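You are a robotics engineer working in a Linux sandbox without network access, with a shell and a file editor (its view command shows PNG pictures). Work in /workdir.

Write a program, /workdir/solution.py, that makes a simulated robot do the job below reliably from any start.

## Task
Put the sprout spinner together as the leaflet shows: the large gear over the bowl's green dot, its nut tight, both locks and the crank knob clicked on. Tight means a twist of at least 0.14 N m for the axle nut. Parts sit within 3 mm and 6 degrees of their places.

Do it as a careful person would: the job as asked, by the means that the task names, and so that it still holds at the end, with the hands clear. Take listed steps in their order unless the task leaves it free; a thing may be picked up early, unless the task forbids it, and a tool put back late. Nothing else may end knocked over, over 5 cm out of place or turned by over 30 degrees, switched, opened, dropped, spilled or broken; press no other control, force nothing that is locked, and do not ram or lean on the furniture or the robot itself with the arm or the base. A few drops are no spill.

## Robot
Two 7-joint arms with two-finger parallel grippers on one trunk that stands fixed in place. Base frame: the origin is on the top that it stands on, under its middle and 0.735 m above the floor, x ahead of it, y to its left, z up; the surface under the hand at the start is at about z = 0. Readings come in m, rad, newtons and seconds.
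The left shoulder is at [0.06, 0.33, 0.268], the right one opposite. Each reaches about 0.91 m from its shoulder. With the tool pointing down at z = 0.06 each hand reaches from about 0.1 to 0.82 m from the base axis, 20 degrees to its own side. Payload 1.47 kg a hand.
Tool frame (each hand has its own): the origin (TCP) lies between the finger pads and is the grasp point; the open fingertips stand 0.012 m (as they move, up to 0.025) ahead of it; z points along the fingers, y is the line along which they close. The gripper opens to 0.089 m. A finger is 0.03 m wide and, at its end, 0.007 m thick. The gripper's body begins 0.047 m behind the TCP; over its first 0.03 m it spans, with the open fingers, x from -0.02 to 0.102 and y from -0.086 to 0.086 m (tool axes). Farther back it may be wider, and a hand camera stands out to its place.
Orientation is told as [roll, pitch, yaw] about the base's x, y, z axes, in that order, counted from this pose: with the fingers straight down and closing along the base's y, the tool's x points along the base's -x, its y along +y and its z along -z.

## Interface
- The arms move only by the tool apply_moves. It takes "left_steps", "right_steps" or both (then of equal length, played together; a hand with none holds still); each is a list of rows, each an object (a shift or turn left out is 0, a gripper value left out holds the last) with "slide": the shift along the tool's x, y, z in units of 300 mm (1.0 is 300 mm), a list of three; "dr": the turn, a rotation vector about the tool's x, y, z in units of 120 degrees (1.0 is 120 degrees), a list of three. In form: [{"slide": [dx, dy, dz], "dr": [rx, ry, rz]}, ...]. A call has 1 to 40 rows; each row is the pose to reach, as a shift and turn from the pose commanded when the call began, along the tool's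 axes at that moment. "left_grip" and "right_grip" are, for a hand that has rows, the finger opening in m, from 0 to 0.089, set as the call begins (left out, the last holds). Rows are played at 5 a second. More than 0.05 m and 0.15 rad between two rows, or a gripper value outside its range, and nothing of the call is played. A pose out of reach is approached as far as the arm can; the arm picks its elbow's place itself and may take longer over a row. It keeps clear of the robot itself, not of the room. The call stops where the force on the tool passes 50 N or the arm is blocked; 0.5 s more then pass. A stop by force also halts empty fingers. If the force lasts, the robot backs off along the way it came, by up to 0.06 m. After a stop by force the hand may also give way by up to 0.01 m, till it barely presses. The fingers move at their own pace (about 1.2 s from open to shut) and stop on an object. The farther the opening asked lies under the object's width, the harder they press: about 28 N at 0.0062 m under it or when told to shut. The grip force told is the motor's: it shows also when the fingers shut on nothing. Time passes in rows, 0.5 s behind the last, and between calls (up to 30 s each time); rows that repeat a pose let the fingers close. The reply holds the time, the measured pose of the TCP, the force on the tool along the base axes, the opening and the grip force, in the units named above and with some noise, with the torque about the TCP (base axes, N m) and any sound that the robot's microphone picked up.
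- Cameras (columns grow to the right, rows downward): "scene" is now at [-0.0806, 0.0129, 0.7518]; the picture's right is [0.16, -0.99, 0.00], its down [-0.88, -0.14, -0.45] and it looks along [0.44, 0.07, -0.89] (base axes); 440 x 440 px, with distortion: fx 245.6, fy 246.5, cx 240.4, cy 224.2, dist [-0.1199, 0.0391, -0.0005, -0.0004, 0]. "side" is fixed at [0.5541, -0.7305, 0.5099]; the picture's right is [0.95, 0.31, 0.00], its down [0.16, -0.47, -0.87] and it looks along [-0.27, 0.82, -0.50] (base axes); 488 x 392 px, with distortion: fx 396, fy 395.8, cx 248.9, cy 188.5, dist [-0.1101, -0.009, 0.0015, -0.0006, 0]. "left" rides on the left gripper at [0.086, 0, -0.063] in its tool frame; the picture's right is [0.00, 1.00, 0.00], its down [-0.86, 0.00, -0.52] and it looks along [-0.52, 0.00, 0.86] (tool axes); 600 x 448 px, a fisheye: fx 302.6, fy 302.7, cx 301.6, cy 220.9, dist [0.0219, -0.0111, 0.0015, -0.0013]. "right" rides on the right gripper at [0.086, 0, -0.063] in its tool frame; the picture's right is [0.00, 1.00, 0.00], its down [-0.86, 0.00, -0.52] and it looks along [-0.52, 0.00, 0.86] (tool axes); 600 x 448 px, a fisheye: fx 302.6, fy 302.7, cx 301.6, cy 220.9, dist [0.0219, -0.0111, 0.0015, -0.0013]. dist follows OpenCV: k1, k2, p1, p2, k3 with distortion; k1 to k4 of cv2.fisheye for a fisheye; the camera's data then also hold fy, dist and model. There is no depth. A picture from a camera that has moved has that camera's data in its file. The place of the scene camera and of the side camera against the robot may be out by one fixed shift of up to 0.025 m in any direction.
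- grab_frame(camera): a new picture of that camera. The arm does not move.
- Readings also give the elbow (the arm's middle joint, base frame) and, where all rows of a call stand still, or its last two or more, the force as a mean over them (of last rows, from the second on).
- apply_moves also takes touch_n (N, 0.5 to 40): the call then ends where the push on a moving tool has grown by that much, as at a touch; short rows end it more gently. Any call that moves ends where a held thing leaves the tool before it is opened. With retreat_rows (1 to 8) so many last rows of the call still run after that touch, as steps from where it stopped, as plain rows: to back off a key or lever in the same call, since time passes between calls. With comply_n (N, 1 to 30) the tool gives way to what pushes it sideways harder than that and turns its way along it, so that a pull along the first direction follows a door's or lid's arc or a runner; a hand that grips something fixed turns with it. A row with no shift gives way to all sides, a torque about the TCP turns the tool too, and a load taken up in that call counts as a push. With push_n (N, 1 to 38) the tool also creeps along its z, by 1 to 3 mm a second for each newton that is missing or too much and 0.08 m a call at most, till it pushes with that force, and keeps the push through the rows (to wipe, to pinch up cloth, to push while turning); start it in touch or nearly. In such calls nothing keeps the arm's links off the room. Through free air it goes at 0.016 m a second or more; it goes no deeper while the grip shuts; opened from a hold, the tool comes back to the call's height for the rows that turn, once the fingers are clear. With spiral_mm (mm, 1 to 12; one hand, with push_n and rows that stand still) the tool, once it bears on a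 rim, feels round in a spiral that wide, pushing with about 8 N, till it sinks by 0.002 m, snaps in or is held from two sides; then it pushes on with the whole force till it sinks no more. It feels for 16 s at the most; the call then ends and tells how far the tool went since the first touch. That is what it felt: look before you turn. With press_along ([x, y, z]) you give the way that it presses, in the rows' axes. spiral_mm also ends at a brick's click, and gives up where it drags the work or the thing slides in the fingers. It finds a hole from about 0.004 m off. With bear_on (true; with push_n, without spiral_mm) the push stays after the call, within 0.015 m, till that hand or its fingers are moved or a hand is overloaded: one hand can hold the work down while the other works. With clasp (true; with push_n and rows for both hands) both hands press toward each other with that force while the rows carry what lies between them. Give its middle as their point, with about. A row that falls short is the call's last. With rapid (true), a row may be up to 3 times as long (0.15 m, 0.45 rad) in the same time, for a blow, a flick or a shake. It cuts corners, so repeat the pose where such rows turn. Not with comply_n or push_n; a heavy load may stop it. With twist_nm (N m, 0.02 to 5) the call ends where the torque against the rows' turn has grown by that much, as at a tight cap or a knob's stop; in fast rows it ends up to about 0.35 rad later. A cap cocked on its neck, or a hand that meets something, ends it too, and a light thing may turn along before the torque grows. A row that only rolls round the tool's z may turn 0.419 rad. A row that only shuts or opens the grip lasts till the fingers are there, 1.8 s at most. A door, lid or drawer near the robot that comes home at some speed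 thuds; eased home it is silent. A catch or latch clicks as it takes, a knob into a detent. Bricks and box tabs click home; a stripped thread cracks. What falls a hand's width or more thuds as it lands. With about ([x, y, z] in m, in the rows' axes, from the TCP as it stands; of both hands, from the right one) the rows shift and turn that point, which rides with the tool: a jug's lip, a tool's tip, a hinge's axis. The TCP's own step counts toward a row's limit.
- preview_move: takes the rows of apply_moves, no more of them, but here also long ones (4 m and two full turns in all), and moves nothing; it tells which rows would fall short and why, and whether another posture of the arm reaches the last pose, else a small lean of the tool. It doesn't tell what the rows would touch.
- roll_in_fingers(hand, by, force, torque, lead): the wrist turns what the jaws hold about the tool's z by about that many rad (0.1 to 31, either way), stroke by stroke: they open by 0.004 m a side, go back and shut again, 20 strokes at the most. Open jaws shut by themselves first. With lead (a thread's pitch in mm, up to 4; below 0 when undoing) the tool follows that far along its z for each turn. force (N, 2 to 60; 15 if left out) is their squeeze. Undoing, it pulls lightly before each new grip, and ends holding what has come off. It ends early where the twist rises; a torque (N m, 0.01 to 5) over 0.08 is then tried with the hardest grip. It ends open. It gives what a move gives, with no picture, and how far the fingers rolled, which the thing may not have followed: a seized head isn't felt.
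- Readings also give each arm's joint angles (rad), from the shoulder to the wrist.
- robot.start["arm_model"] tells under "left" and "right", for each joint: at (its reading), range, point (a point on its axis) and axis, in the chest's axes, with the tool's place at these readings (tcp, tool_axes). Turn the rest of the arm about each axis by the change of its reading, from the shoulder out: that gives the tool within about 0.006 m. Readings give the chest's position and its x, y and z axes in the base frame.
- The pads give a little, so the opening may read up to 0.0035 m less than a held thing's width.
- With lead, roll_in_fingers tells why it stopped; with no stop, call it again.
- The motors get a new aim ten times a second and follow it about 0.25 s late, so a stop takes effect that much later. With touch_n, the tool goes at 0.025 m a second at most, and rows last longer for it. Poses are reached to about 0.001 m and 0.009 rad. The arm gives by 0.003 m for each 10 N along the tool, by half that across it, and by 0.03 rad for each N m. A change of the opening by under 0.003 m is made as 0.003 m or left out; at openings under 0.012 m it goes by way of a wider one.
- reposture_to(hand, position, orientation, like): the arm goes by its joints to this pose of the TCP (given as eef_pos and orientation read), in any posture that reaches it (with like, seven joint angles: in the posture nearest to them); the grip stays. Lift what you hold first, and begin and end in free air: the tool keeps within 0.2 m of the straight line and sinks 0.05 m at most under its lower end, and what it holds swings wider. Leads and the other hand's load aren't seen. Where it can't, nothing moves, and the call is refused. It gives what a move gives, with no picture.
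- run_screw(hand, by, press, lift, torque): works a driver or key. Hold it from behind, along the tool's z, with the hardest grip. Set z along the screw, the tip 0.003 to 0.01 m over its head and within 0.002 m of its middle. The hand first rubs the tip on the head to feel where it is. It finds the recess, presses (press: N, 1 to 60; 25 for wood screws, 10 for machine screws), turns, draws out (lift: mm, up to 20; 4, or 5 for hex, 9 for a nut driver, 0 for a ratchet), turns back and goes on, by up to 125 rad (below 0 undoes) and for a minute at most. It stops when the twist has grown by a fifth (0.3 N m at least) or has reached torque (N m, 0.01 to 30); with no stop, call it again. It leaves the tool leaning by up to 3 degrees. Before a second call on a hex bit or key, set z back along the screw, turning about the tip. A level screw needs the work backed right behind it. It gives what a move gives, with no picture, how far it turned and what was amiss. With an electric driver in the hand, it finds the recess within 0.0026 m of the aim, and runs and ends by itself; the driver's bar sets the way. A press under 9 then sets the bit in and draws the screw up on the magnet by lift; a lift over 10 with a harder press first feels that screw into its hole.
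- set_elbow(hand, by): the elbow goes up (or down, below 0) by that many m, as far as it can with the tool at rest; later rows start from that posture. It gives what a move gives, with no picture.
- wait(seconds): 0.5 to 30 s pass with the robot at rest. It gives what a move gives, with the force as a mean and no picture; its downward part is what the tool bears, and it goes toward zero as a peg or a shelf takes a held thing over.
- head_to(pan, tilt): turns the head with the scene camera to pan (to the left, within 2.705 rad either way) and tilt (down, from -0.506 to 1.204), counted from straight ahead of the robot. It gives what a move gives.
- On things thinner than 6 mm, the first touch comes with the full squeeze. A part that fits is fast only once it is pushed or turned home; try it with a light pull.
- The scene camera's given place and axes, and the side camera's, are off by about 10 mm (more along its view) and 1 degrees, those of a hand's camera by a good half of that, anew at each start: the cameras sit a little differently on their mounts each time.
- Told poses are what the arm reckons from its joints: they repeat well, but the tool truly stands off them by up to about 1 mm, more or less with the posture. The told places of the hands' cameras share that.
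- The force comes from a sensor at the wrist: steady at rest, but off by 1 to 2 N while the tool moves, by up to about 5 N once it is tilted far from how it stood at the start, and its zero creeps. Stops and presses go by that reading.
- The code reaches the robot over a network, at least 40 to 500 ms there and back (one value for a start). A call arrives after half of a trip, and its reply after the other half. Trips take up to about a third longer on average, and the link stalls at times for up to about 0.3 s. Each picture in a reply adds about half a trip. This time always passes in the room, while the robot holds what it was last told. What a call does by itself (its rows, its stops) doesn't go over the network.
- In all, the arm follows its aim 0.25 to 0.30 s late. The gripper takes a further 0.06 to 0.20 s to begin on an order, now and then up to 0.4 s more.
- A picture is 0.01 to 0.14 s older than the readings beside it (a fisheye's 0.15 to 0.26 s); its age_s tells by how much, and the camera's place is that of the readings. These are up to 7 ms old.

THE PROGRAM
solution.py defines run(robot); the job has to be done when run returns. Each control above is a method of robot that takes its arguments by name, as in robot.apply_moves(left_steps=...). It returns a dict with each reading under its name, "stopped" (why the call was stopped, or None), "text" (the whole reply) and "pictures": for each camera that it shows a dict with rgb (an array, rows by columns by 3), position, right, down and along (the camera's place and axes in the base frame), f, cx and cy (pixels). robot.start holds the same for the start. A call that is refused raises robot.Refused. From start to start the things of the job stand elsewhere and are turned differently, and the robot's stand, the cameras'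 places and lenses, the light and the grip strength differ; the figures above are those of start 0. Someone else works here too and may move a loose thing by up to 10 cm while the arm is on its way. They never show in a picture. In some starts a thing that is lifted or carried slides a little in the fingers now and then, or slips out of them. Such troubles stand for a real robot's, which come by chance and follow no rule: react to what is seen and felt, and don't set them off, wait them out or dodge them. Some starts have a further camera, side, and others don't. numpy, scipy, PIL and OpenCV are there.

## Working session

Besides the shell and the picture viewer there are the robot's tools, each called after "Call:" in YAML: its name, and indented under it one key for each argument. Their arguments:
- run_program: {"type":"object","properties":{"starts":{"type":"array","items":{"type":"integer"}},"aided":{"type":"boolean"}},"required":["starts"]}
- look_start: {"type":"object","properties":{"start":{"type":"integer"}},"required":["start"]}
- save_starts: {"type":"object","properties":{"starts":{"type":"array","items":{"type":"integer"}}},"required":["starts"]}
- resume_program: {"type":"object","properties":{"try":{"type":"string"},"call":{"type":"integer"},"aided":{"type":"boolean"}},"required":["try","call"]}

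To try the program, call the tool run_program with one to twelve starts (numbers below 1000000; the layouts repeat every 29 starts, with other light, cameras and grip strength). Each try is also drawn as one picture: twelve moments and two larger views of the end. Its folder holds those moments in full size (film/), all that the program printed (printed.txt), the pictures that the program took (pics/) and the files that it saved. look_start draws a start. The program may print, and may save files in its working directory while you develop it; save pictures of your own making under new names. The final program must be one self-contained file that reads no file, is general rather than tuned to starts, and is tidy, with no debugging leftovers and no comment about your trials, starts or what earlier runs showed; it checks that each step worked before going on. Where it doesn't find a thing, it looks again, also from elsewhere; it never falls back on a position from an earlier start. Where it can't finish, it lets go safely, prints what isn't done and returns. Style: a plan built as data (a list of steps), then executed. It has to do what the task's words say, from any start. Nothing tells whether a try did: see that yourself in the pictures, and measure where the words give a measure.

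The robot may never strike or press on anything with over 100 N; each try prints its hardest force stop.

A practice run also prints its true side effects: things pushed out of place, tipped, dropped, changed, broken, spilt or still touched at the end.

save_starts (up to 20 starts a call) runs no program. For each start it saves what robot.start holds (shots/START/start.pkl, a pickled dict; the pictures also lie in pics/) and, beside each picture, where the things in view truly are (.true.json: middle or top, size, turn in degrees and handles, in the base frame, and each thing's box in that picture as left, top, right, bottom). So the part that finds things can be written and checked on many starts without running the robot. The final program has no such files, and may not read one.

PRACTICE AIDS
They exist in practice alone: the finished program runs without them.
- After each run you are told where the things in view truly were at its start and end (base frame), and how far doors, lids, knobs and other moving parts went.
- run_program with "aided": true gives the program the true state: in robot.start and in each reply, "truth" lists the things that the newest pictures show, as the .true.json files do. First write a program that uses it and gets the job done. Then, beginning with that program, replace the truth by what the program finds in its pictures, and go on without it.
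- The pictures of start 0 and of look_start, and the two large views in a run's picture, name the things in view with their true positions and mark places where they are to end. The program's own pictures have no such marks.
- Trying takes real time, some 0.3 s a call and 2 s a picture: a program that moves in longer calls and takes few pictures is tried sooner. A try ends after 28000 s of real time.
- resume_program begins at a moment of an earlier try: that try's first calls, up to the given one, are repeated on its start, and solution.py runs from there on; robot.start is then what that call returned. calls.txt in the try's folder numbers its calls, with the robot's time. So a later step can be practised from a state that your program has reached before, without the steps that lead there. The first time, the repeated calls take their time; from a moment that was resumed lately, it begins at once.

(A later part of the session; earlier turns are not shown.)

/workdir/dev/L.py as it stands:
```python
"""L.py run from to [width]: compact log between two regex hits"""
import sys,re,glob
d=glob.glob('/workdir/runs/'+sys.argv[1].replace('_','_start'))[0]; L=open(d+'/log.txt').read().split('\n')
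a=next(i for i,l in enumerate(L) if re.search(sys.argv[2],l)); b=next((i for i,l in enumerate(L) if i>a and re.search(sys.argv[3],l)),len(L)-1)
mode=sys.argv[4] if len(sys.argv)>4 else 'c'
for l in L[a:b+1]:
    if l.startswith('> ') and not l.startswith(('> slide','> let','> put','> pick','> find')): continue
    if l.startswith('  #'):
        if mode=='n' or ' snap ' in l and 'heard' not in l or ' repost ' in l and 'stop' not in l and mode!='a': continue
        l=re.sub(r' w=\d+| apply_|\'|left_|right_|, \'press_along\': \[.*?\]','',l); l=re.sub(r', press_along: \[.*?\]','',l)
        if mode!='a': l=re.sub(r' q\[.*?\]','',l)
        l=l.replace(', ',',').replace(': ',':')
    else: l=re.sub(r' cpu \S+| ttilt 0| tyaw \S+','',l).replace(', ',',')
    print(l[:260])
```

```bash
cd /workdir; cat dev/src/80_looking.py dev/src/90_plan.py
```

```text
# ---------------------------------------------------------------- looking

TABLE_LOW, TABLE_HIGH = np.array([-0.06, -1.05]), np.array([0.66, 1.05])
SURE, LIKELY, PLAUSIBLE = 0.42, 0.33, 0.27
STRAIGHT_DOWN = 0.54
SEARCH_RADIUS = 0.13
END_TESTS = {LOCK: hole_evidence, LARGE_GEAR: pin_evidence}


def from_above(directions):
    return 2 * ramp(directions[:, 2], 0.99, 0.8) + 3 * ramp(directions[:, 2], 0.8, 0.5)


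def from_aside(views, point, elevation=52 * DEG):
    """A cost for directions of view that prefers a slant and a new side."""
    def cost(directions):
        nearest = np.max([directions @ unit(view.eye - point) for view in views], 0)
        stale = ramp(nearest, math.cos(40 * DEG), math.cos(15 * DEG))
        return 3 * abs(np.arcsin(directions[:, 2]) - elevation) + 6 * stale
    return cost


def from_near(direction):
    return lambda directions: 8 * (1 - directions @ unit(direction))


def facing_wall(outward):
    return lambda directions: 20 * ramp(directions @ outward, 0.55, 0.05)


def look_at(space, point, distance, preference, thing=None):
    """A picture of a point from whichever free hand gets one most easily, with a `preference` for where from."""
    options = []
    for arm, farther in itertools.product([arm for arm in space.arms if not arm.load], (0, 0.05, 0.11, 0.17)):
        tools = arm.facing(point, distance + farther, circle(18)[:, None], STRAIGHT_DOWN + 0.27 * np.arange(-3, 3))
        directions = unit(place_of(tools @ arm.lens) - point)
        sight = point + directions[:, None] * np.linspace(0.03, distance, 12)[:, None]
        sight = np.concatenate([sight, np.zeros(sight.shape[:-1] + (1,))], -1)
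        free = np.minimum(space.clearance(sight, [thing]), apart(sight, space.columns))
        whim = min(space.failures, 3) * space.dice.random(len(tools))
        options.append((arm, tools, preference(directions) + 15 * farther + 3 * ramp(free, 0.012, 0) + whim))
    return space.snap(space.reach_best(options))


def view_of(space, thing, view):
    """The view less all that may hide the thing: parts mounted after it, and others that are nearer to the camera."""
    below = (space.mounted if space.on_spinner(thing) else []) + [thing]
    below = below[:below.index(thing) + 1]
    hiders = [other for other in space.parts if other not in below and (
        other in space.mounted and thing in space.mounted
        or length(other.middle - view.eye) < length(thing.middle - view.eye))]
    bowl = next((other for other in below if other.kind is BOWL), None)
    return view.without(hiders, bowl if bowl is not thing and thing.middle[2] < BOWL.height + 0.01 else None)


def look_twice(space, thing):
    """A picture of a thing from above and one from aside."""
    distance = 0.15 + 0.6 * thing.kind.radius
    views = [look_at(space, thing.middle, distance, from_above, thing)]
    return views + [look_at(space, thing.middle, distance, from_aside(views, thing.middle), thing)]


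def photograph_table(space):
    """Overlapping pictures of the whole table from the hands, along a line ahead of the robot, each time another."""
    ahead, span, views = next(space.search_lines), GROUND[space.room.table][:, 1], []
    for aside in (0.42, 0.2, 0, -0.2, -0.42):
        point = np.array([ahead, (span.min() + span.max()) / 2 + aside, 0])
        azimuths = (np.arange(-40, 41, 20) + np.array([[0], [180]])).reshape(-1, 1) * DEG
        options = [(arm, arm.facing(point, 0.44, azimuths, np.array([0.4, STRAIGHT_DOWN])), 0) for arm in space.arms]
        with contextlib.suppress(Blocked):
            views.append(space.snap(space.reach_best(options)))
            views[-1].learn_cast(WORK_STRIP)
    if len(views) < 3:
        raise Trouble('the hands get too few pictures of the table')
    return views


def nearest_views(views, point):
    around = point + 0.03 * heading(circle(8))
    return sorted(views, key=lambda view: length(view.eye - point) + 1 - view.sees(around).mean())


def promise(space, kind, place):
    """From 0 to 1: less for a place inside something else, behind the arms, or where a close look found nothing."""
    looks = sum(length((place - empty)[:2]) < 0.03 for empty in space.empty_places)
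    free = ramp(space.room.distance(place[None])[0], -0.012, 0.025) if kind.small else 1
    return space.room.admits(kind, place) * free * ramp(place[0], 0, 0.06) * 0.25 ** looks


def take_stock(space, kind):
    """Lists one more loose part of a kind, at a rough pose, if one shows in the pictures of the whole table."""
    views = [view.without(space.parts) for view in space.overview]
    candidates = sorted([(likeness * promise(space, kind, place), place) for likeness, place in
                         sightings(kind, views, TABLE_LOW, TABLE_HIGH)[:12]], key=lambda candidate: -candidate[0])
    best, best_merit = None, 0.015
    for likeness, place in candidates[:4 if kind.small else 8]:
        if likeness * 0.8 > best_merit:
            found = recognise(kind, place, nearest_views(views, place)[:1], space.boards)
            merit = likeness * found.quality ** 0.7 * (kind.small or kind.colour != 'white' or found.quality > 0.24)
            if merit > best_merit:
                best, best_merit = found, merit
    if best:
        space.parts.append(Thing(kind, best.pose))


def chart_table(space):
    """Finds the boards and the missing parts in the pictures of the whole table, and charts what else stands there."""
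    missing = list(PARTS)
    for thing in space.parts:
        missing.remove(thing.kind)
    space.boards = space.boards or find_boards(space.overview, TABLE_LOW, TABLE_HIGH)
    for kind in [kind for kind in missing if not kind.small]:
        take_stock(space, kind)
    space.room = Room(space.overview, space.parts + space.boards, space.room)
    for kind in [kind for kind in missing if kind.small]:
        take_stock(space, kind)


def search_table(space):
    """Strikes off the loose parts that have no tries left, and looks over the table if any part is missing."""
    for thing in space.loose:
        if thing.tries <= 0:
            space.parts.remove(thing)
            space.empty_places += [thing.middle] * (not thing.certain)
    if space.room and not space.room.rough and len(space.parts) < len(PARTS):
        space.overview = photograph_table(space)
        chart_table(space)


def first_look(space):
    """Charts the room from the pictures at the start, and then the table from the hands."""
    cameras = {arm.name: arm.camera for arm in space.arms}
    views = [View(picture, cameras.get(name) or Camera(), space.start_balls)
             for name, picture in space.link.robot.start['pictures'].items()]
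    for view in views:
        view.learn_cast(WORK_STRIP)
    space.room = Room(views, [])
    for arm in space.arms:
        arm.set_fingers(WIDEST)
    space.overview = photograph_table(space)
    chart_table(space)


def calibrate(space, arm, bowl):
    """Learns how a hand's camera sits on its mount, from pictures of the bowl taken while the hand turns above it."""
    out = (bowl.middle - arm.base) * [1, 1, 0]
    place = arm.base + unit(out) * np.clip(length(out), 0.3, 0.6) + 0.215 * Z
    azimuths = angle_about(Z, X, -out) + np.array([-2.3, -0.77, 0.77, 2.3]) * np.sign(arm.q[6] or 1)
    stops = [pose(turn(Z, azimuth + np.array([0, -0.2, 0.2])) @ FINGERS_DOWN, place) for azimuth in azimuths]
    views = []
    for tools in stops + [arm.facing(place_of(bowl.pose) + BOWL.height * Z, 0.17, circle(12), STRAIGHT_DOWN)]:
        with contextlib.suppress(Blocked):
            views.append(space.snap(space.reach_best([(arm, tools, 0)])))
    far = [view for view in space.overview if view.camera is arm.camera]
    for group, reaches in ((views, (16, 12, 8, 6, 5)), (views + far, (3, 2, 2, 1.5))):
        bowl.pose = fit(BOWL, bowl.pose, group, slack(8, 0, 0, 5), reaches, camera=arm.camera).pose
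        for view in views + far:
            view.mask_robot()
    if len(views) < 3 or min(fit(BOWL, bowl.pose, [view], slack(0.5), (2, 2)).quality for view in views) < PLAUSIBLE:
        arm.camera.mount = pose()
        raise Lost(bowl, f'the {arm.name} camera does not show it where it was')
    return place_of(fit(BOWL, bowl.pose, views, slack(8, 0, 0, 5), FINE).pose)


def calibrate_cameras(space):
    """Calibrates both hands, shifts their told places till they agree on the bowl, and charts the table anew."""
    bowl = next_part(space, BOWL)
    places = np.array([calibrate(space, arm, bowl) for arm in space.arms])
    if length(places[0] - places[1]) > 6 * MM:
        raise Lost(bowl, 'the hands do not agree on where it is')
    for arm, place in zip(space.arms, places):
        arm.camera.offset = places.mean(0) - place
    space.parts, space.boards = [bowl], []
    chart_table(space)


def next_part(space, kind, near=np.zeros(3)):
    """The loose part of a kind nearest to a place. One that is not on the table may have fallen into the spinner."""
    if not any(thing.kind is kind for thing in space.loose):
        if not space.mounted:
            raise Trouble(f'the {kind.name} is not in sight')
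        space.parts.append(Thing(kind, shift(0.05 * Z) @ space.mounted[0].pose, fallen=True))
    return min([thing for thing in space.loose if thing.kind is kind], key=lambda thing: length(thing.middle - near))


def fits_nearby(space, thing, views):
    """Fits of a loose part: where it was last seen, anywhere near on the table, and then in or on the spinner."""
    kind, middle = thing.kind, thing.middle
    if thing.bottom > 3 * BOARD_TOP or space.on_spinner(thing):
        yield refine(kind, thing.pose, [view_of(space, thing, view) for view in views], slack(3, 4, 8, 10))
    others = [other for other in space.parts if other is not thing]
    table = [view.without([other for other in others if other.kind is kind
                           or length(other.middle - view.eye) < length(middle - view.eye)]) for view in views]
    level = min(middle[2], BOARD_TOP + kind.extent) + 3 * MM if kind.height < 0.05 else None
    places = [place for _, place in sightings(kind, table, middle - SEARCH_RADIUS, middle + SEARCH_RADIUS, level)[:3]]
    places.sort(key=lambda place: length(place - middle))
    if not places or length((places[0] - middle)[:2]) > 5 * MM:
        places.insert(0, middle)
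    for place in places:
        yield recognise(kind, place, table, space.boards)
    if len(views) > 1 and space.mounted and length((middle - space.mounted[0].middle)[:2]) < 0.1 + SEARCH_RADIUS:
        hiders = [other for other in others if other.kind is kind or other not in space.mounted]
        yield recognise_aloft(kind, space.mounted[0].middle, [view.without(hiders) for view in views])


def best_nearby(space, thing, views):
    """The first sure fit of a loose part or, failing one, the best."""
    best = Fit(thing.pose)
    for found in fits_nearby(space, thing, views):
        if found.quality > best.quality and space.room.admits(thing.kind, carry(found.pose, thing.kind.middle)):
            best = found
        if best.quality > SURE:
            break
    return best


def check_neighbours(space, thing, views):
    """Brings the poses of the loose parts round a thing up to date."""
    for other in space.loose:
        if other is not thing and length(other.middle - thing.middle) < 0.2:
            showing = [view for view in views if view_of(space, other, view).sees(other.middle)[0]]
            if showing and max(coverage(other.kind, other.pose, view) for view in showing) < 0.3:
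                found = best_nearby(space, other, showing)
                if found.quality > SURE:
                    other.pose = found.pose


def locate(space, thing):
    """Sets a loose part's pose from close pictures, looking from farther off while it does not show."""
    kind, distance = thing.kind, 0.15 + 0.6 * thing.kind.radius
    needed = PLAUSIBLE if kind.colour == 'black' or space.failures > 3 else LIKELY
    for wider in (0.14 * thing.fallen, 0.1, 0):
        views = []
        for _ in range(2):
            preference = from_aside(views, thing.middle) if views else from_above
            views.append(look_at(space, thing.middle, distance + wider, preference, thing))
            found = best_nearby(space, thing, views)
            if found.quality > PLAUSIBLE:
                thing.pose, wider = found.pose, 0
        thing.fallen = False
        if found.quality > needed and all(
                fit(kind, thing.pose, [view_of(space, thing, view)], slack(0.5, 0.5), (2, 2)).quality > 0.18
                for view in views):
            thing.certain = found.quality > SURE
            check_neighbours(space, thing, views)
            return tell_ends_apart(space, thing, views) if kind in END_TESTS else None
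    raise Lost(thing, 'it is not where it was seen')


def tell_ends_apart(space, thing, views):
    """Turns a part's pose end for end if its ends show the other way round, looking along it while in doubt."""
    kind = thing.kind
    for _ in range(3):
        showing = [view_of(space, thing, view) for view in views]
        evidence = END_TESTS[kind](kind, thing.pose, showing)
        if evidence < -0.4:
            over = turned_over(kind, thing.pose)
            thing.pose = turned_to_marks(kind, over, showing) if kind.marks else over
        if abs(evidence) > 0.4:
            return
        axis, fresh = axis_of(thing.pose), from_aside(views, thing.middle, 40 * DEG)
        views.append(look_at(space, thing.middle, 0.15, lambda d: fresh(d) + 8 * (1 - abs(d @ axis)), thing))
    raise Trouble(f'the ends of the {kind.name} cannot be told apart')


def dot_place(T):
    """Where a pose of the bowl has the green dot, and the way that its wall faces there."""
    return carry(T, GREEN_DOT), unit(-T[:3, 1] - 0.18 * Z)


def dot_evidence(space, bowl, T, view):
    """Up to 1 where a view shows the green dot where this pose of the bowl has it, down to -1 where it shows none."""
    spot, outward = dot_place(T)
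    view = view.without([thing for thing in space.parts if thing is not bowl and dot(thing.middle - spot, outward) > 0])
    patch = carry(T, GREEN_DOT + np.array(list(itertools.product(range(-6, 7, 2), [0], range(-6, 7, 2)))) * MM)
    green = ramp((sample(view.colour('green'), view.project(patch)) > 0.5).mean(), 0.02, 0.2)
    facing = unit(view.eye - spot) @ outward
    return view.sees(patch).all() * (green * ramp(facing, 0, 0.1) - (1 - green) * ramp(facing, 0.1, 0.4))


def find_green_dot(space):
    """Finds the bowl, with its pose turned so that the green dot is where GREEN_DOT says."""
    bowl = next_part(space, BOWL)
    locate(space, bowl)
    near, far = sorted([bowl.pose, bowl.pose @ spin(Z, math.pi)], key=lambda T: carry(T, GREEN_DOT)[0])
    evidence = 0
    for T, sign in ((near, 1), (far, -1)):
        spot, outward = dot_place(T)
        view = look_at(space, spot, 0.18, facing_wall(outward), bowl)
        if fit(BOWL, T, [view], slack(1, 0, 0, 1), FINE).quality < 0.2:
            raise Trouble('the bowl is not where it was seen')
        evidence += sign * dot_evidence(space, bowl, T, view)
        if evidence > 0.6:
            break
    if abs(evidence) < 0.6:
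        raise Trouble('the green dot does not show on either side of the bowl')
    bowl.pose, space.mounted = near if evidence > 0 else far, [bowl]
# ---------------------------------------------------------------- the plan

ATTEMPTS = 10


@dataclass(frozen=True)
class Step:
    text: str
    action: object
    arguments: tuple = ()


def fitting(text, *seat, **more):
    return Step(text, mount, (Seat(*seat, **more),))


NUT_SEAT = Seat(NUT, LID, AXLE, (135, 115, 111), screw_tight, sweep=45, travel=6.5)
PLAN = [
    Step('look over the table', first_look),
    Step('calibrate the hand cameras', calibrate_cameras),
    Step('find the bowl and its green dot', find_green_dot),
    fitting('basket onto the centre pin', BASKET, BOWL, (0, 0), (120, 24, 10), rest),
    fitting('drive disc onto the basket', DISC, BOWL, (0, 0), (120, 71, 64), rest),
    fitting('lid on, its axle over the green dot', LID, BOWL, (0, 0), (130, 110, 85.6), rest),
    fitting('click the first lock on', LOCK, LID, EARS[0], (125, 103, 92), click, travel=1.5),
    fitting('click the second lock on', LOCK, LID, EARS[1], (125, 103, 92), click, travel=1.5),
    Step('slide the spinner out if it stands too close for turning the nut', bring_within_reach, (NUT_SEAT,)),
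    fitting('small gear onto the shaft', SMALL_GEAR, LID, (0, 0), (132, 110, 90), rest, sweep=35),
    fitting('large gear onto the axle', LARGE_GEAR, LID, AXLE, (135, 115, 90), rest, sweep=8),
    Step('screw the nut tight', mount, (NUT_SEAT,)),
    fitting('click the knob onto the crank pin', KNOB, LARGE_GEAR, CRANK, (155, 111, 99.5), click, travel=1.5),
    Step('take the hands clear', withdraw),
]


def carry_out(space, step):
    """Tries a step, clearing up after each failure and searching for what is lost. Tells whether it was done."""
    for space.failures in range(ATTEMPTS):
        try:
            recover(space)
            search_table(space)
            step.action(space, *step.arguments)
            return True
        except Exception as trouble:
            print(f'{step.text}: {trouble}')
    return False


def run(robot):
    space = Workspace(robot)
    for index, step in enumerate(PLAN):
        if not carry_out(space, step):
            give_up(space)
            print('Not done:', '; '.join(step.text for step in PLAN[index:]))
            return
    print('The spinner is put together.')
```

```bash
cd /workdir; cat dev/src/85_handling.py
```

```text
# ---------------------------------------------------------------- handling parts

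GUARD_FORCE, LIGHT_PUSH = 6, 4
NUT_TORQUE, NUT_LEAD, NUT_LEAST_TURNS = 0.19, 1.0, 3


@dataclass(frozen=True)
class Seat:
    """Where and how a part is fitted: on which `host`, and `at` which place of it in millimetres.

    `heights` are those of the part's foot above the table, in millimetres: where it clears all that is mounted, where
    it may first touch, and where pushing lightly leaves it. `sweep` is how many degrees it is turned to and fro to
    find its way in. `finish` makes it fast and lets go of it, which takes it down by `travel` more.
    """
    kind: Kind
    host: Kind
    at: tuple
    heights: tuple
    finish: object
    sweep: float = 0
    travel: float = 0

    @property
    def tolerance(self):
        """How far off its height the part may seem, and still be in and not caught on something."""
        return min((self.heights[1] - self.heights[2]) / 2, 4.5) * MM

    def pose(self, space):
        host = levelled(space.mounted_part(self.host).pose)
        T = host @ shift(np.array([*self.at, self.heights[2]]) * MM - host[2, 3] * Z)
        return meshed(T, space.mounted_part(SMALL_GEAR).pose) if self.kind is LARGE_GEAR else T

    def site(self, space):
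        lift = (self.heights[0] - self.heights[2]) * MM
        return Site(self.pose(space), lift, self.sweep * DEG, upright=self.finish is screw_tight)


def meshed(large, small):
    """The large gear's pose, turned so that its teeth pass between those of the small one."""
    toward = angle_about(Z, X, place_of(large - small))
    phase = (yaw_of(small) - toward) * SMALL_GEAR.teeth + (yaw_of(large) - toward - math.pi) * LARGE_GEAR.teeth
    return large @ spin(Z, wrap(math.pi - phase) / LARGE_GEAR.teeth)


def take_hold(space, thing, arm, band, tool):
    """Shuts a hand on a thing, at about the planned tool pose, and gives the thing's pose as a last look shows it."""
    kind, grip = thing.kind, inverse(thing.pose) @ tool
    arm.set_fingers(band.ajar)
    space.travel(arm, backed(tool), [tool])
    found = fit(kind, thing.pose, [view_of(space, thing, space.snap(arm))], slack(1, 0.3, 1, 0.5), (4, *FINE))
    if found.quality < 0.2 or length(carry(found.pose, kind.middle) - thing.middle) > 4 * MM:
        raise Trouble(f'the {kind.name} is no longer where it was')
    tool = found.pose @ grip
    space.setbacks.append((arm, backed(tool)))
    if arm.feel_to(tool @ shift(-0.012 * Z), 5 * MM, GUARD_FORCE) or arm.feel_to(tool, 2 * MM, GUARD_FORCE):
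        raise Trouble(f'the fingers met something on their way to the {kind.name}')
    arm.settle(tool)
    if length(place_of(arm.tool - tool)) > 2.5 * MM:
        raise Trouble(f'the fingers do not get to the {kind.name}')
    arm.set_fingers(0)
    if not -3.5 * MM < arm.gap - band.shut < 3.5 * MM:
        raise Trouble(f'the fingers did not shut on the {kind.name} as they should')
    space.setbacks.pop()
    return found.pose


def pick_up(space, thing, arm, band, tool):
    grip, lift = inverse(thing.pose) @ tool, present_site(space, thing).lift
    thing.pose = take_hold(space, thing, arm, band, tool)
    arm.load, arm.band, arm.grip = thing, band, grip
    arm.hold = centred(thing.kind, band, inverse(arm.tool) @ thing.pose)
    if arm.feel_to(shift(lift * Z) @ arm.tool, 5 * MM, 2 * GUARD_FORCE):
        raise Trouble(f'the {thing.kind.name} does not lift')


def centred(kind, band, hold):
    """A part's pose in the tool, as the pads leave it: its band midway between them and flat against them."""
    middle = np.array([*band.at, np.mean(band.z)]) * MM
    flat = unit(axis_of(hold) * [1, 0, 1])
    R = Rotation.from_rotvec(np.cross(axis_of(hold), flat)).as_matrix() @ hold[:3, :3]
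    if kind.eared:
        R = turn(flat, wrap(angle_about(flat, R[:, 1], Y), math.pi)) @ R
    return pose(R, carry(hold, middle) * [1, 0, 1] - R @ middle)


def check_hold(arm, view):
    """Corrects the pose of the held part by what the hand's own camera shows of it, by much only on good evidence.

    The part can slide down and swing between the pads, but only a large one shows its swing.
    """
    thing, closing = arm.load, arm.tool[:3, 1]
    axes = np.c_[np.cross(closing, axis_of(thing.pose)), closing, axis_of(thing.pose)]

    def moved(start, aside, down, swing, reaches):
        leeway = np.array([aside, 0.1, down, 0.1, 0.2 if thing.kind.small else swing, 2 if thing.kind.teeth else 1e-3])
        guess = shift(-start * MM * Z) @ thing.pose
        return fit(thing.kind, guess, [view], leeway * np.repeat([MM, DEG], 3), (*reaches, *FINE), axes)

    near = moved(0, 0.7, 0.8, 1, (4,))
    far = max((moved(start, 1, 4, 4, (12, 8, 5)) for start in ((0, 5, 10) if thing.kind.wide else (0,))),
              key=lambda found: found.quality)
    found = far if far.quality > 1.3 * near.quality else near
    if found.quality > PLAUSIBLE:
        thing.pose, arm.hold = found.pose, inverse(arm.tool) @ found.pose


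def placings(space, arm, site):
    """The poses that the held part may have at a site, and a cost for each."""
    kind = arm.load.kind
    frames = alike(kind, site.pose)
    if kind not in (LID, LARGE_GEAR):
        frames = frames @ spin(Z, angle_about(Z, arm.grip[:3, 1], Y))
    return frames, site.costs(space, arm.load, arm.band, [arm], frames @ arm.grip)[0]


def carry_to(space, arm, site):
    """Brings the held part to above a site, and gives the pose that it is to have there."""
    frames, costs = placings(space, arm, site)
    above, down = shift(site.lift * Z) @ frames @ inverse(arm.hold), shift(-site.lift * Z)
    space.reach_best([(arm, above, costs)], then=lambda tool: [down @ tool, backed(down @ tool)])
    return frames[np.argmin([arm.miss(tool) for tool in above])]


def let_go(arm):
    """Opens the fingers a little, draws the hand back along them, and opens them wide."""
    thing, arm.load = arm.load, None
    arm.set_fingers(arm.band.ajar if thing else min(arm.gap + 12 * MM, WIDEST))
    arm.feel_to(backed(arm.tool), 5 * MM, 2 * GUARD_FORCE)
    arm.set_fingers(WIDEST)


def put_down(space, arm, site):
    target = carry_to(space, arm, site)
    check_hold(arm, space.snap(arm))
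    tool = target @ inverse(arm.hold)
    if not arm.feel_to(shift(6 * MM * Z) @ tool, 5 * MM, GUARD_FORCE):
        arm.feel_to(shift(-4 * MM * Z) @ tool, 0.8 * MM, 2)
    let_go(arm)


def move_spinner(space, T):
    """Slides and turns all that is mounted so that the spinner's body comes to a pose, or to that pose turned round."""
    body = spinner_body(space).pose
    turned = about(place_of(body), spin(Z, wrap(yaw_of(T) - yaw_of(body), math.pi)))
    motion = shift(place_of(T - body) * [1, 1, 0]) @ turned
    for thing in space.mounted:
        thing.pose = motion @ thing.pose


def spinner_body(space):
    """The part to know the spinner's place by: its lid if that is on, and else its bowl."""
    return [thing for thing in space.mounted if thing.kind.eared][-1]


def check_spinner(space, view):
    """Tells whether a view shows the spinner where it was, and corrects its place, the more the steeper the view."""
    body = spinner_body(space)
    found = fit(body.kind, body.pose, [view_of(space, body, view)], slack(1.5, 0.7, 0.1, 0.5), (5, *FINE))
    change = untwist(inverse(body.pose) @ found.pose)
    if found.quality < LIKELY or found.share_seen < 0.1 or length(change[:2]) > 3.5 * MM:
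        return False
    trust = 0.7 * ramp(unit(view.eye - carry(body.pose, body.kind.rings[0].centre))[2], 0.25, 0.6)
    move_spinner(space, body.pose @ twist(trust * change))
    return True


def find_spinner(space):
    """Finds the spinner anew with a free hand."""
    body, top = spinner_body(space), [thing for thing in space.mounted if thing.kind.wide][-1]
    for search in (False, True, True):
        if search:
            view, centre = look_at(space, top.middle, 0.36, from_above, top), top.middle
            height = top.pose[2, 3] + top.kind.rings[0].z * MM
            for _, place in sightings(top.kind, [view], centre - 0.2, centre + 0.2, height)[:1]:
                move_spinner(space, shift(place - centre) @ body.pose)
        views = [view_of(space, body, view) for view in look_twice(space, body)]
        found = refine(body.kind, scan(body.kind, [body.pose], views, 2.5 * MM), views, slack(3, 0.1, 0.1, 10))
        if found.quality > PLAUSIBLE:
            return move_spinner(space, found.pose)
    raise Trouble('the spinner is not in sight')


def seat_cost(space, seat, way=np.zeros(3)):
    """The least cost of working at a seat if the spinner stood some way off, and then a little nearer to the robot."""
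    body = spinner_body(space).pose
    move_spinner(space, shift(way - 0.01 * X) @ body)
    cost = seat.site(space).table(space, Thing(seat.kind, pose()))[0].min()
    move_spinner(space, body)
    return cost


def best_slide(space, seat):
    """A short way over free table that takes the spinner to where a hand gets at a seat."""
    ways = np.linspace(0.02, 0.1, 5)[:, None, None] * heading(circle(12))
    bowls = moved_balls(shift(ways + (BOARD_TOP + MM) * Z) @ space.mounted_part(BOWL).pose, BOWL.skin)
    ways = ways[np.minimum.accumulate(space.clearance(bowls, space.mounted)) > 4 * MM]
    costs = np.array([seat_cost(space, seat, way) for way in ways]) + 20 * ramp(length(ways), 0.04, 0.1)
    if not np.isfinite(costs).any():
        raise Trouble(f'there is no place near by where a hand gets at the seat of the {seat.kind.name}')
    return ways[costs.argmin()]


def bring_within_reach(space, seat):
    """Slides the spinner by the lid's handle if it stands where no hand gets at a seat."""
    if np.isfinite(seat_cost(space, seat)):
        return
    find_spinner(space)
    lid, way = space.mounted_part(LID), best_slide(space, seat)
    arm, band, tool, _ = next_move(space, lid, Site(shift(way) @ lid.pose))
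    take_hold(space, lid, arm, band, tool)
    start = arm.tool
    arm.feel_to(shift(way + 3 * MM * unit(way)) @ start, 2 * MM, 2 * GUARD_FORCE)
    move_spinner(space, shift(place_of(arm.tool - start)) @ lid.pose)
    let_go(arm)
    find_spinner(space)
    if not np.isfinite(seat_cost(space, seat)):
        raise Trouble('the spinner has not slid far enough')


def find_crank_pin(space):
    """Sets the turn of the large gear from pictures that show its crank pin beyond doubt."""
    gear, views = space.mounted_part(LARGE_GEAR), []
    for lean in (0.15, 0, 0.35, -0.3):
        pin = carry(gear.pose, np.r_[CRANK, 21] * MM)
        view = look_at(space, pin, 0.16, from_near(Z + lean * gear.pose[:3, 0]), gear)
        views.append(view_of(space, gear, view))
        found = refine(LARGE_GEAR, gear.pose, views, slack(1, 0.5, 0.5, 5), rough=False)
        if found.quality < PLAUSIBLE:
            find_spinner(space)
            views.clear()
            continue
        second, best = np.sort(mark_evidence(LARGE_GEAR, found.pose, views)[1])[-2:]
        if best > max(1.5, 1.4 * second):
            gear.pose = levelled(found.pose)
            return
    if not space.on_spinner(next_part(space, KNOB)):
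        raise Trouble('the crank pin does not show')


def slide_on(arm, seat, target):
    """Lowers the held part onto its seat, feeling for the way in if it catches; False if there is none."""
    def tool_at(height):
        return shift(Z * (height - target[2, 3])) @ target @ inverse(arm.hold)

    def short():
        return arm.load.pose[2, 3] - target[2, 3]

    def turn_to(angle):
        now = angle_about(Z, tool_at(0)[:3, 1], arm.tool[:3, 1])
        arm.press(LIGHT_PUSH, list(about(place_of(target), spin(Z, np.linspace(0, angle - now, 11)[1:])) @ arm.tool))

    ready = tool_at(seat.heights[1] * MM + 4 * MM)
    arm.go(tool_at(arm.load.pose[2, 3]))
    if arm.feel_to(ready, 5 * MM, GUARD_FORCE):
        return False
    arm.settle(ready)
    arm.feel_to(tool_at(target[2, 3] - MM), MM, 3)
    shares = (0.5, 1, 0.3, -0.4, -1, 0) if seat.kind.teeth else ()
    turning = [functools.partial(turn_to, share * seat.sweep * DEG) for share in shares]
    spiral = functools.partial(arm.press, 10, spiral_mm=4)
    for tactic in [functools.partial(arm.press, LIGHT_PUSH), *turning, spiral, *turning]:
        before = short()
        tactic()
        while -7 * MM < short() < before - 1.5 * MM:
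            before = short()
            arm.press(LIGHT_PUSH)
        if short() < seat.tolerance:
            return short() > -7 * MM
    return False


def rest(space, arm):
    arm.press(8)
    let_go(arm)


def push_till_click(space, arm, thing, forces):
    """Pushes ever harder till one more part has clicked on. The push leans toward the arm's base, since the arm gives
    outward, and toward the middle of the bowl, which would else tip."""
    outward = (thing.middle - space.mounted[0].middle) * [1, 1, 0]
    lean = 0.2 * arm.tool[2, 2] * unit((thing.middle - arm.base) * [1, 1, 0])
    lean -= 0.15 * unit(outward) * ramp(length(outward), 0.06, 0.09)
    before = space.link.clicks
    for force in forces:
        if space.link.clicks <= before:
            arm.press(force, lean=lean)


def push_with_fingertips(space, thing):
    top = carry(thing.pose, thing.kind.height * Z)
    tools = pose(turn(Z, circle(24)) @ FINGERS_DOWN, top + (fingertip(0) + 0.035) * Z)
    arm = space.reach_best([(arm, tools, 0) for arm in space.arms], then=lambda tool: [shift(-0.035 * Z) @ tool])
    start = min(tools, key=arm.miss)
    arm.set_fingers(0)
    arm.settle(start)
    if arm.feel_to(shift(-0.04 * Z) @ start, 2 * MM, 3):
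        push_till_click(space, arm, thing, (18, 25, 33))
    arm.go(start)
    arm.set_fingers(WIDEST)


def click(space, arm):
    """Pushes the part home: in the grip, and then with the shut fingertips on its top if it is not fast."""
    thing, wanted = arm.load, space.clicks_wanted + 1
    if space.link.clicks < wanted:
        push_till_click(space, arm, thing, (14, 18, 22))
    let_go(arm)
    for _ in range(2):
        if space.link.clicks < wanted:
            push_with_fingertips(space, thing)
    if space.link.clicks < wanted:
        raise Trouble(f'the {thing.kind.name} does not click')


def secure(space):
    """Clicks on again any part that was heard to pop off."""
    for thing in [thing for thing in space.mounted if thing.kind in CLICKING] * 2:
        if space.link.clicks < space.clicks_wanted:
            push_with_fingertips(space, thing)
    if space.link.clicks < space.clicks_wanted:
        raise Trouble('a part that was clicked on has come loose')


def screw_tight(space, arm):
    """Turns the nut down till it takes the torque. One that binds within its first turns is undone again."""
    arm.load, rolled = None, 0
    for _ in range(4):
        text = arm.command('roll_in_fingers', hand=arm.name, by=25, lead=NUT_LEAD, torque=NUT_TORQUE)['text']
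        rolled += float(re.search(r'fingers rolled: *([-\d.]+)', text)[1])
        if 'rose to the torque' in text and rolled > NUT_LEAST_TURNS * 2 * math.pi:
            return let_go(arm)
    arm.command('roll_in_fingers', hand=arm.name, by=-min(rolled + 3, 25), lead=-NUT_LEAD)
    raise Trouble('the nut does not screw down tight')


def seated_fit(space, thing):
    """The fit of a mounted part in new pictures, which is higher up if the part has caught on something."""
    views = [view_of(space, thing, view) for view in look_twice(space, thing)]
    found = refine(thing.kind, thing.pose, views, slack(1, 0.7, 0.5, 5), rough=False)
    raised = max((refine(thing.kind, shift(height * MM * Z) @ thing.pose, views, slack(1.5, 2, 2, 5), rough=False)
                  for height in (6, 10, 14, 19)), key=lambda other: other.quality)
    return raised if raised.quality > max(1.25 * found.quality, PLAUSIBLE) else found


def inspect(space, thing, dragged):
    """Looks whether a part that counts as mounted sits in its place, and makes it a loose part again if not."""
    for searched in (dragged, True):
        if searched:
            with contextlib.suppress(Trouble):
                find_spinner(space)
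        found = seated_fit(space, thing)
        if found.quality > 0.2 and length(place_of(found.pose - thing.pose)) < 3.5 * MM:
            if thing.kind.eared:
                move_spinner(space, found.pose)
            thing.pose = pose(turn(Z, yaw_of(found.pose)), place_of(thing.pose))
            return
    space.mounted.remove(thing)
    thing.pose, thing.fallen = (found.pose, False) if found.quality > PLAUSIBLE else (thing.pose, True)
    raise Trouble(f'the {thing.kind.name} does not sit in its place')


def fetch(space, seat):
    """Gets a part into a hand with a grip that suits its seat, by way of the table where it needs a new grip."""
    thing = next_part(space, seat.kind, place_of(seat.pose(space)))
    thing.tries -= 1
    for _ in range(4):
        locate(space, thing)
        seat_site = seat.site(space)
        arm, band, tool, site = next_move(space, thing, seat_site)
        pick_up(space, thing, arm, band, tool)
        if site is seat_site:
            return arm
        put_down(space, arm, site)
    raise Trouble(f'the {seat.kind.name} was put down too often')


def aim(space, arm, seat):
    """Brings the held part to above its seat, checks on both, and gives the pose that the part is to have."""
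    for searched in (False, True):
        target = inverse(seat.pose(space)) @ carry_to(space, arm, seat.site(space))
        view = space.snap(arm)
        check_hold(arm, view)
        if check_spinner(space, view) or searched:
            return seat.pose(space) @ target
        find_spinner(space)


def lift_clear(arm):
    arm.feel_to(shift(max(0.135 - arm.load.bottom, 0.01) * Z) @ arm.tool, 5 * MM, 2 * GUARD_FORCE)


def mount(space, seat):
    """Brings a part to its seat, fits it and checks it: by sight, unless its click or its torque has told."""
    secure(space)
    if seat.kind is KNOB:
        find_crank_pin(space)
    arm = fetch(space, seat)
    thing = arm.load
    for last in (False, True):
        target = aim(space, arm, seat)
        if slide_on(arm, seat, target):
            break
        lift_clear(arm)
        if last:
            raise Trouble(f'the {seat.kind.name} does not go onto its seat')
    drag = place_of(thing.pose - target) * [1, 1, 0]
    dragged = length(drag) > 2.5 * MM
    if dragged and seat.host is not LARGE_GEAR:
        move_spinner(space, shift(drag) @ spinner_body(space).pose)
    seat.finish(space, arm)
    thing.pose = pose(turn(Z, yaw_of(thing.pose)), place_of(seat.pose(space)) - seat.travel * MM * Z)
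    space.mounted.append(thing)
    if seat.finish is rest:
        inspect(space, thing, dragged)
    elif dragged:
        with contextlib.suppress(Trouble):
            find_spinner(space)


def withdraw(space):
    """Takes both hands well away from the spinner."""
    secure(space)
    for arm in space.arms:
        if not space.make_way(arm, np.array([[*space.mounted[0].middle, 0.16]])):
            raise Blocked(f'the {arm.name} hand finds no way from the spinner')


def recover(space):
    """Leaves both hands empty and clear, with what they held lying on the table."""
    for arm in space.arms:
        if arm.load:
            lift_clear(arm)
            put_down(space, arm, min(resting_sites(space, arm.load),
                                     key=lambda site: placings(space, arm, site)[1].min() + 2 * tilt_of(site.pose)))
        elif space.room and arm.gap < WIDEST - 4 * MM:
            let_go(arm)


def give_up(space):
    """Sets down whatever is still held: on a free spot or else straight below."""
        recover(space)
    for arm in space.arms:
        if arm.load:
            with contextlib.suppress(Trouble):
                arm.feel_to(shift(-arm.load.bottom * Z) @ arm.tool, 3 * MM, 3)
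                let_go(arm)
```

```bash
cd /workdir; python dev/L.py 031_159 "STEP 2" "STEP 3" a | head -70 | cut -c1-260
```

```text
=== STEP 2 find the bowl and its green dot call 69 t=118
  #70 t=129.5 repost {hand:right} p[239.4,-214.3,141.4] F[0.3,0.0,0.4] M[-0.01,0.02,0.02] gap 88.8 q[0.27,-0.4,-0.02,2.7,0.3,1.31,-2.68]
< best_nearby q 0.69 bowl mid[199.7,-199.0,42.8] tilt 0.0 yaw 81.5 ERR[-0.3,0.0,-0.5]
  #72 t=131.3 repost {hand:right} p[240.4,-215.3,179.8] F[0.1,-0.1,-0.4] M[0.02,0.05,0.0] gap 88.8 q[0.24,-0.48,0.0,2.64,0.3,1.45,-2.66]
  #73 t=134.6 repost {hand:right} p[193.1,-157.0,140.5] F[-0.1,-0.1,0.0] M[0.02,-0.02,0.01] gap 88.8 q[1.05,-0.62,0.02,2.83,-0.17,1.15,-0.58]
< best_nearby q 0.59 bowl mid[199.8,-199.1,42.8] tilt 0.0 yaw 81.4 ERR[-0.2,-0.1,-0.5]
< locate bowl mid[199.8,-199.1,42.8] tilt 0.0 yaw 81.4 ERR[-0.2,-0.1,-0.5]
  #75 t=137.3 repost {hand:right} p[219.8,-107.9,225.4] F[0.1,-0.1,0.4] M[0.03,0.04,0.01] gap 88.8 q[1.13,-0.77,0.04,2.72,-0.29,1.16,-0.52]
  #76 t=141.2 repost {hand:right} p[169.3,-145.6,464.3] F[0.7,-0.1,0.1] M[0.0,0.08,0.06] gap 88.8 q[0.42,-1.02,0.12,2.15,-2.78,-1.17,0.82]
  #77 t=143.2 repost {hand:right} p[146.7,32.4,566.8] F[0.6,-0.8,-0.3] M[0.04,-0.02,0.14] gap 88.8 q[0.77,-0.98,0.37,2.24,-2.88,-0.23,1.62]
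  #78 t=144.7 repost {hand:right} p[150.6,32.8,536.8] F[0.5,-0.4,-0.2] M[0.01,-0.02,0.09] gap 88.8 q[0.39,-1.19,0.57,2.28,-2.61,-0.3,1.84]
  #79 t=146.2 repost {hand:right} p[162.7,5.5,550.9] F[0.2,-0.4,-0.6] M[0.05,-0.05,0.07] gap 88.8 q[0.13,-1.38,0.45,2.35,-2.12,-0.48,1.55]
  #80 t=148.1 repost {hand:right} p[198.2,-28.4,553.5] F[0.4,-0.5,-0.3] M[0.02,-0.04,0.09] gap 88.8 q[0.02,-1.35,0.35,2.35,-2.1,-0.59,1.58]
  #81 t=150.1 repost {hand:right} p[221.8,-35.3,554.3] F[0.3,-0.2,-0.3] M[0.02,-0.03,0.05] gap 88.8 q[-0.12,-1.34,0.31,2.39,-1.92,-0.69,1.43]
  #82 t=151.2 repost {hand:right} p[243.0,-42.2,544.4] F[0.3,-0.4,-0.4] M[0.04,-0.04,0.07] gap 88.8 q[-0.14,-1.29,0.31,2.4,-1.92,-0.69,1.42]
  #83 t=152.2 repost {hand:right} p[251.2,-39.2,533.8] F[0.2,-0.5,-0.2] M[0.03,-0.03,0.06] gap 88.8 q[-0.13,-1.27,0.34,2.39,-1.95,-0.66,1.43]
  #84 t=153.3 repost {hand:right} p[249.0,-33.8,528.9] F[-0.1,-0.1,-0.3] M[0.03,-0.02,0.01] gap 88.8 q[-0.15,-1.28,0.36,2.38,-1.96,-0.68,1.45]
  #85 t=154.3 repost {hand:right} p[245.8,-34.1,534.9] F[0.4,-0.2,-0.3] M[0.03,-0.03,0.04] gap 88.8 q[-0.15,-1.29,0.35,2.38,-1.96,-0.68,1.45]
  #86 t=155.3 repost {hand:right} p[245.9,-36.8,538.8] F[0.5,-0.6,-0.4] M[0.03,-0.04,0.1] gap 88.8 q[-0.15,-1.29,0.34,2.37,-1.96,-0.68,1.45]
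  #87 t=156.4 repost {hand:right} p[247.1,-37.3,538.9] F[0.5,-0.7,0.0] M[0.01,0.0,0.11] gap 88.8 q[-0.12,-1.28,0.34,2.38,-1.97,-0.65,1.46]
  #88 t=157.4 repost {hand:right} p[247.1,-36.0,535.5] F[0.1,-0.7,-0.2] M[0.01,-0.03,0.09] gap 88.8 q[-0.13,-1.28,0.35,2.38,-1.97,-0.65,1.46]
  #89 t=158.5 repost {hand:right} p[246.0,-35.3,535.0] F[0.1,-0.5,-0.3] M[0.03,-0.03,0.06] gap 88.8 q[-0.13,-1.29,0.35,2.38,-1.97,-0.66,1.47]
  #90 t=159.5 repost {hand:right} p[245.5,-35.1,535.7] F[0.4,-0.4,-0.3] M[0.03,-0.03,0.07] gap 88.8 q[-0.13,-1.29,0.35,2.37,-1.98,-0.66,1.48]
  #91 t=160.6 repost {hand:right} p[244.7,-35.8,538.3] F[0.3,-0.6,-0.3] M[0.04,-0.02,0.1] gap 88.8 q[-0.15,-1.29,0.35,2.37,-1.96,-0.68,1.47]
  #92 t=161.6 repost {hand:right} p[245.5,-36.6,540.1] F[0.2,-0.6,0.2] M[-0.01,0.03,0.07] gap 88.8 q[-0.16,-1.3,0.34,2.38,-1.94,-0.69,1.44]
  #93 t=162.6 repost {hand:right} p[248.0,-39.1,540.4] F[0.4,-0.6,-0.2] M[0.03,-0.03,0.09] gap 88.8 q[-0.13,-1.27,0.34,2.37,-1.98,-0.66,1.47]
  #94 t=163.7 repost {hand:right} p[248.3,-36.4,536.4] F[0.3,-0.4,-0.2] M[0.02,-0.01,0.07] gap 88.8 q[-0.14,-1.28,0.35,2.38,-1.96,-0.67,1.46]
  #95 t=164.7 repost {hand:right} p[247.3,-35.8,537.3] F[0.5,-0.5,-0.7] M[0.07,-0.08,0.08] gap 88.8 q[-0.14,-1.28,0.35,2.38,-1.96,-0.67,1.46]
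  #96 t=165.6 repost {hand:right} p[246.9,-36.1,537.3] F[0.4,-0.8,-0.4] M[0.04,-0.04,0.12] gap 88.8 q[-0.14,-1.28,0.35,2.38,-1.96,-0.67,1.46]
  #97 t=166.7 repost {hand:right} p[246.5,-35.8,537.5] F[0.2,-0.7,-0.5] M[0.06,-0.06,0.08] gap 88.8 q[-0.14,-1.29,0.35,2.37,-1.96,-0.67,1.46]
  #98 t=167.7 repost {hand:right} p[246.1,-36.5,538.4] F[0.2,-0.4,-0.4] M[0.05,-0.05,0.06] gap 88.8 q[-0.14,-1.29,0.35,2.37,-1.97,-0.67,1.46]
  #99 t=168.8 repost {hand:right} p[247.0,-36.8,539.1] F[0.2,-0.3,-0.5] M[0.06,-0.06,0.05] gap 88.8 q[-0.14,-1.28,0.34,2.37,-1.97,-0.67,1.46]
  #100 t=169.8 repost {hand:right} p[247.1,-36.8,539.0] F[0.3,-0.4,-0.3] M[0.04,-0.03,0.06] gap 88.8 q[-0.14,-1.28,0.34,2.37,-1.97,-0.67,1.46]
  #101 t=170.8 repost {hand:right} p[247.0,-36.8,539.0] F[0.2,-0.4,-0.4] M[0.05,-0.05,0.05] gap 88.8 q[-0.14,-1.28,0.34,2.37,-1.97,-0.67,1.46]
  #102 t=171.8 repost {hand:right} p[247.0,-36.8,539.0] F[0.3,-0.4,-0.5] M[0.06,-0.06,0.06] gap 88.8 q[-0.14,-1.28,0.34,2.37,-1.97,-0.67,1.46]
  #103 t=172.9 repost {hand:right} p[247.0,-36.8,539.0] F[0.3,-0.3,-0.3] M[0.03,-0.03,0.06] gap 88.8 q[-0.14,-1.28,0.34,2.37,-1.97,-0.67,1.46]
  #104 t=173.9 repost {hand:right} p[247.0,-36.8,539.0] F[0.2,-0.3,-0.5] M[0.05,-0.06,0.05] gap 88.8 q[-0.14,-1.28,0.34,2.37,-1.97,-0.67,1.46]
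  #105 t=175.1 repost {hand:right} p[247.0,-36.8,539.0] F[0.2,-0.4,-0.3] M[0.04,-0.04,0.05] gap 88.8 q[-0.14,-1.28,0.34,2.37,-1.97,-0.67,1.46]
  #106 t=176.2 repost {hand:right} p[247.0,-36.8,539.0] F[0.3,-0.4,-0.4] M[0.05,-0.05,0.06] gap 88.8 q[-0.14,-1.28,0.34,2.37,-1.97,-0.67,1.46]
  #107 t=177.2 repost {hand:right} p[247.0,-36.8,539.0] F[0.3,-0.5,-0.4] M[0.05,-0.05,0.07] gap 88.8 q[-0.14,-1.28,0.34,2.37,-1.97,-0.67,1.46]
  #108 t=178.2 repost {hand:right} p[247.0,-36.8,539.0] F[0.3,-0.4,-0.3] M[0.04,-0.04,0.07] gap 88.8 q[-0.14,-1.28,0.34,2.37,-1.97,-0.67,1.46]
  #109 t=179.3 repost {hand:right} p[247.0,-36.8,539.0] F[0.2,-0.4,-0.4] M[0.05,-0.04,0.06] gap 88.8 q[-0.14,-1.28,0.34,2.37,-1.97,-0.67,1.46]
  #110 t=180.4 repost {hand:right} p[247.0,-36.8,539.0] F[0.2,-0.3,-0.4] M[0.05,-0.04,0.04] gap 88.8 q[-0.14,-1.28,0.34,2.37,-1.97,-0.67,1.46]
  #111 t=181.4 repost {hand:right} p[247.0,-36.8,539.0] F[0.3,-0.4,-0.2] M[0.03,-0.03,0.06] gap 88.8 q[-0.14,-1.28,0.34,2.37,-1.97,-0.67,1.46]
  #112 t=182.5 repost {hand:right} p[247.0,-36.8,539.0] F[0.4,-0.3,-0.5] M[0.05,-0.06,0.06] gap 88.8 q[-0.14,-1.28,0.34,2.37,-1.97,-0.67,1.46]
  #113 t=183.5 repost {hand:right} p[247.0,-36.8,539.0] F[0.3,-0.4,-0.3] M[0.04,-0.04,0.07] gap 88.8 q[-0.14,-1.28,0.34,2.37,-1.97,-0.67,1.46]
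  #114 t=184.6 repost {hand:right} p[247.0,-36.8,539.0] F[0.3,-0.5,-0.3] M[0.04,-0.04,0.07] gap 88.8 q[-0.14,-1.28,0.34,2.37,-1.97,-0.67,1.46]
  #115 t=185.6 repost {hand:right} p[247.0,-36.8,539.0] F[0.3,-0.4,-0.3] M[0.04,-0.04,0.06] gap 88.8 q[-0.14,-1.28,0.34,2.37,-1.97,-0.67,1.46]
  #116 t=186.7 repost {hand:right} p[247.0,-36.8,539.0] F[0.3,-0.4,-0.5] M[0.05,-0.05,0.06] gap 88.8 q[-0.14,-1.28,0.34,2.37,-1.97,-0.67,1.46]
  #117 t=187.7 repost {hand:right} p[247.0,-36.8,539.0] F[0.3,-0.4,-0.5] M[0.05,-0.06,0.06] gap 88.8 q[-0.14,-1.28,0.34,2.37,-1.97,-0.67,1.46]
  #118 t=188.7 repost {hand:right} p[247.0,-36.8,539.0] F[0.3,-0.3,-0.4] M[0.04,-0.04,0.05] gap 88.8 q[-0.14,-1.28,0.34,2.37,-1.97,-0.67,1.46]
  #119 t=189.7 repost {hand:right} p[247.0,-36.8,539.0] F[0.5,-0.4,-0.3] M[0.04,-0.03,0.07] gap 88.8 q[-0.14,-1.28,0.34,2.37,-1.97,-0.67,1.46]
  #120 t=190.7 repost {hand:right} p[247.0,-36.8,539.0] F[0.4,-0.5,-0.5] M[0.06,-0.06,0.08] gap 88.8 q[-0.14,-1.28,0.34,2.37,-1.97,-0.67,1.46]
  #121 t=191.7 repost {hand:right} p[247.0,-36.8,539.0] F[0.3,-0.2,-0.3] M[0.04,-0.04,0.03] gap 88.8 q[-0.14,-1.28,0.34,2.37,-1.97,-0.67,1.46]
  #122 t=192.8 repost {hand:right} p[247.0,-36.8,539.0] F[0.1,-0.3,-0.4] M[0.04,-0.05,0.04] gap 88.8 q[-0.14,-1.28,0.34,2.37,-1.97,-0.67,1.46]
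  #123 t=193.8 repost {hand:right} p[247.0,-36.8,539.0] F[0.3,-0.2,-0.3] M[0.04,-0.04,0.04] gap 88.8 q[-0.14,-1.28,0.34,2.37,-1.97,-0.67,1.46]
  #124 t=194.8 repost {hand:right} p[247.0,-36.8,539.0] F[0.4,-0.4,-0.4] M[0.05,-0.05,0.07] gap 88.8 q[-0.14,-1.28,0.34,2.37,-1.97,-0.67,1.46]
  #125 t=195.8 repost {hand:right} p[247.0,-36.8,539.0] F[0.3,-0.4,-0.4] M[0.05,-0.05,0.07] gap 88.8 q[-0.14,-1.28,0.34,2.37,-1.97,-0.67,1.46]
  #126 t=196.8 repost {hand:right} p[247.0,-36.8,539.0] F[0.3,-0.5,-0.2] M[0.03,-0.02,0.07] gap 88.8 q[-0.14,-1.28,0.34,2.37,-1.97,-0.67,1.46]
  #127 t=197.9 repost {hand:right} p[247.0,-36.8,539.0] F[0.3,-0.5,-0.4] M[0.05,-0.04,0.07] gap 88.8 q[-0.14,-1.28,0.34,2.37,-1.97,-0.67,1.46]
  #128 t=198.9 repost {hand:right} p[247.0,-36.8,539.0] F[0.2,-0.5,-0.4] M[0.04,-0.04,0.07] gap 88.8 q[-0.14,-1.28,0.34,2.37,-1.97,-0.67,1.46]
  #129 t=199.9 repost {hand:right} p[247.0,-36.8,539.0] F[0.3,-0.3,-0.2] M[0.04,-0.03,0.06] gap 88.8 q[-0.14,-1.28,0.34,2.37,-1.97,-0.67,1.46]
  #130 t=201.0 repost {hand:right} p[247.0,-36.8,539.0] F[0.3,-0.4,-0.3] M[0.04,-0.04,0.06] gap 88.8 q[-0.14,-1.28,0.34,2.37,-1.97,-0.67,1.46]
  #131 t=202.0 repost {hand:right} p[247.0,-36.8,539.0] F[0.2,-0.5,-0.4] M[0.05,-0.05,0.06] gap 88.8 q[-0.14,-1.28,0.34,2.37,-1.97,-0.67,1.46]
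  #132 t=203.1 repost {hand:right} p[247.0,-36.8,539.0] F[0.2,-0.3,-0.3] M[0.04,-0.04,0.05] gap 88.8 q[-0.14,-1.28,0.34,2.37,-1.97,-0.67,1.46]
  #133 t=204.1 repost {hand:right} p[247.0,-36.8,539.0] F[0.2,-0.4,-0.4] M[0.04,-0.04,0.05] gap 88.8 q[-0.14,-1.28,0.34,2.37,-1.97,-0.67,1.46]
  #134 t=205.2 repost {hand:right} p[247.0,-36.8,539.0] F[0.3,-0.5,-0.4] M[0.04,-0.04,0.07] gap 88.8 q[-0.14,-1.28,0.34,2.37,-1.97,-0.67,1.46]
  #135 t=206.2 repost {hand:right} p[247.0,-36.8,539.0] F[0.3,-0.3,-0.3] M[0.04,-0.04,0.05] gap 88.8 q[-0.14,-1.28,0.34,2.37,-1.97,-0.67,1.46]
  #136 t=207.2 repost {hand:right} p[247.0,-36.8,539.0] F[0.4,-0.3,-0.3] M[0.03,-0.03,0.06] gap 88.8 q[-0.14,-1.28,0.34,2.37,-1.97,-0.67,1.46]
  #137 t=208.3 repost {hand:right} p[247.0,-36.8,539.0] F[0.4,-0.2,-0.3] M[0.04,-0.03,0.04] gap 88.8 q[-0.14,-1.28,0.34,2.37,-1.97,-0.67,1.46]Traceback (most recent call last):
  File "/workdir/dev/L.py", line 14, in <module>
    print(l[:260])
    ~~~~~^^^^^^^^^
BrokenPipeError: [Errno 32] Broken pipe
```

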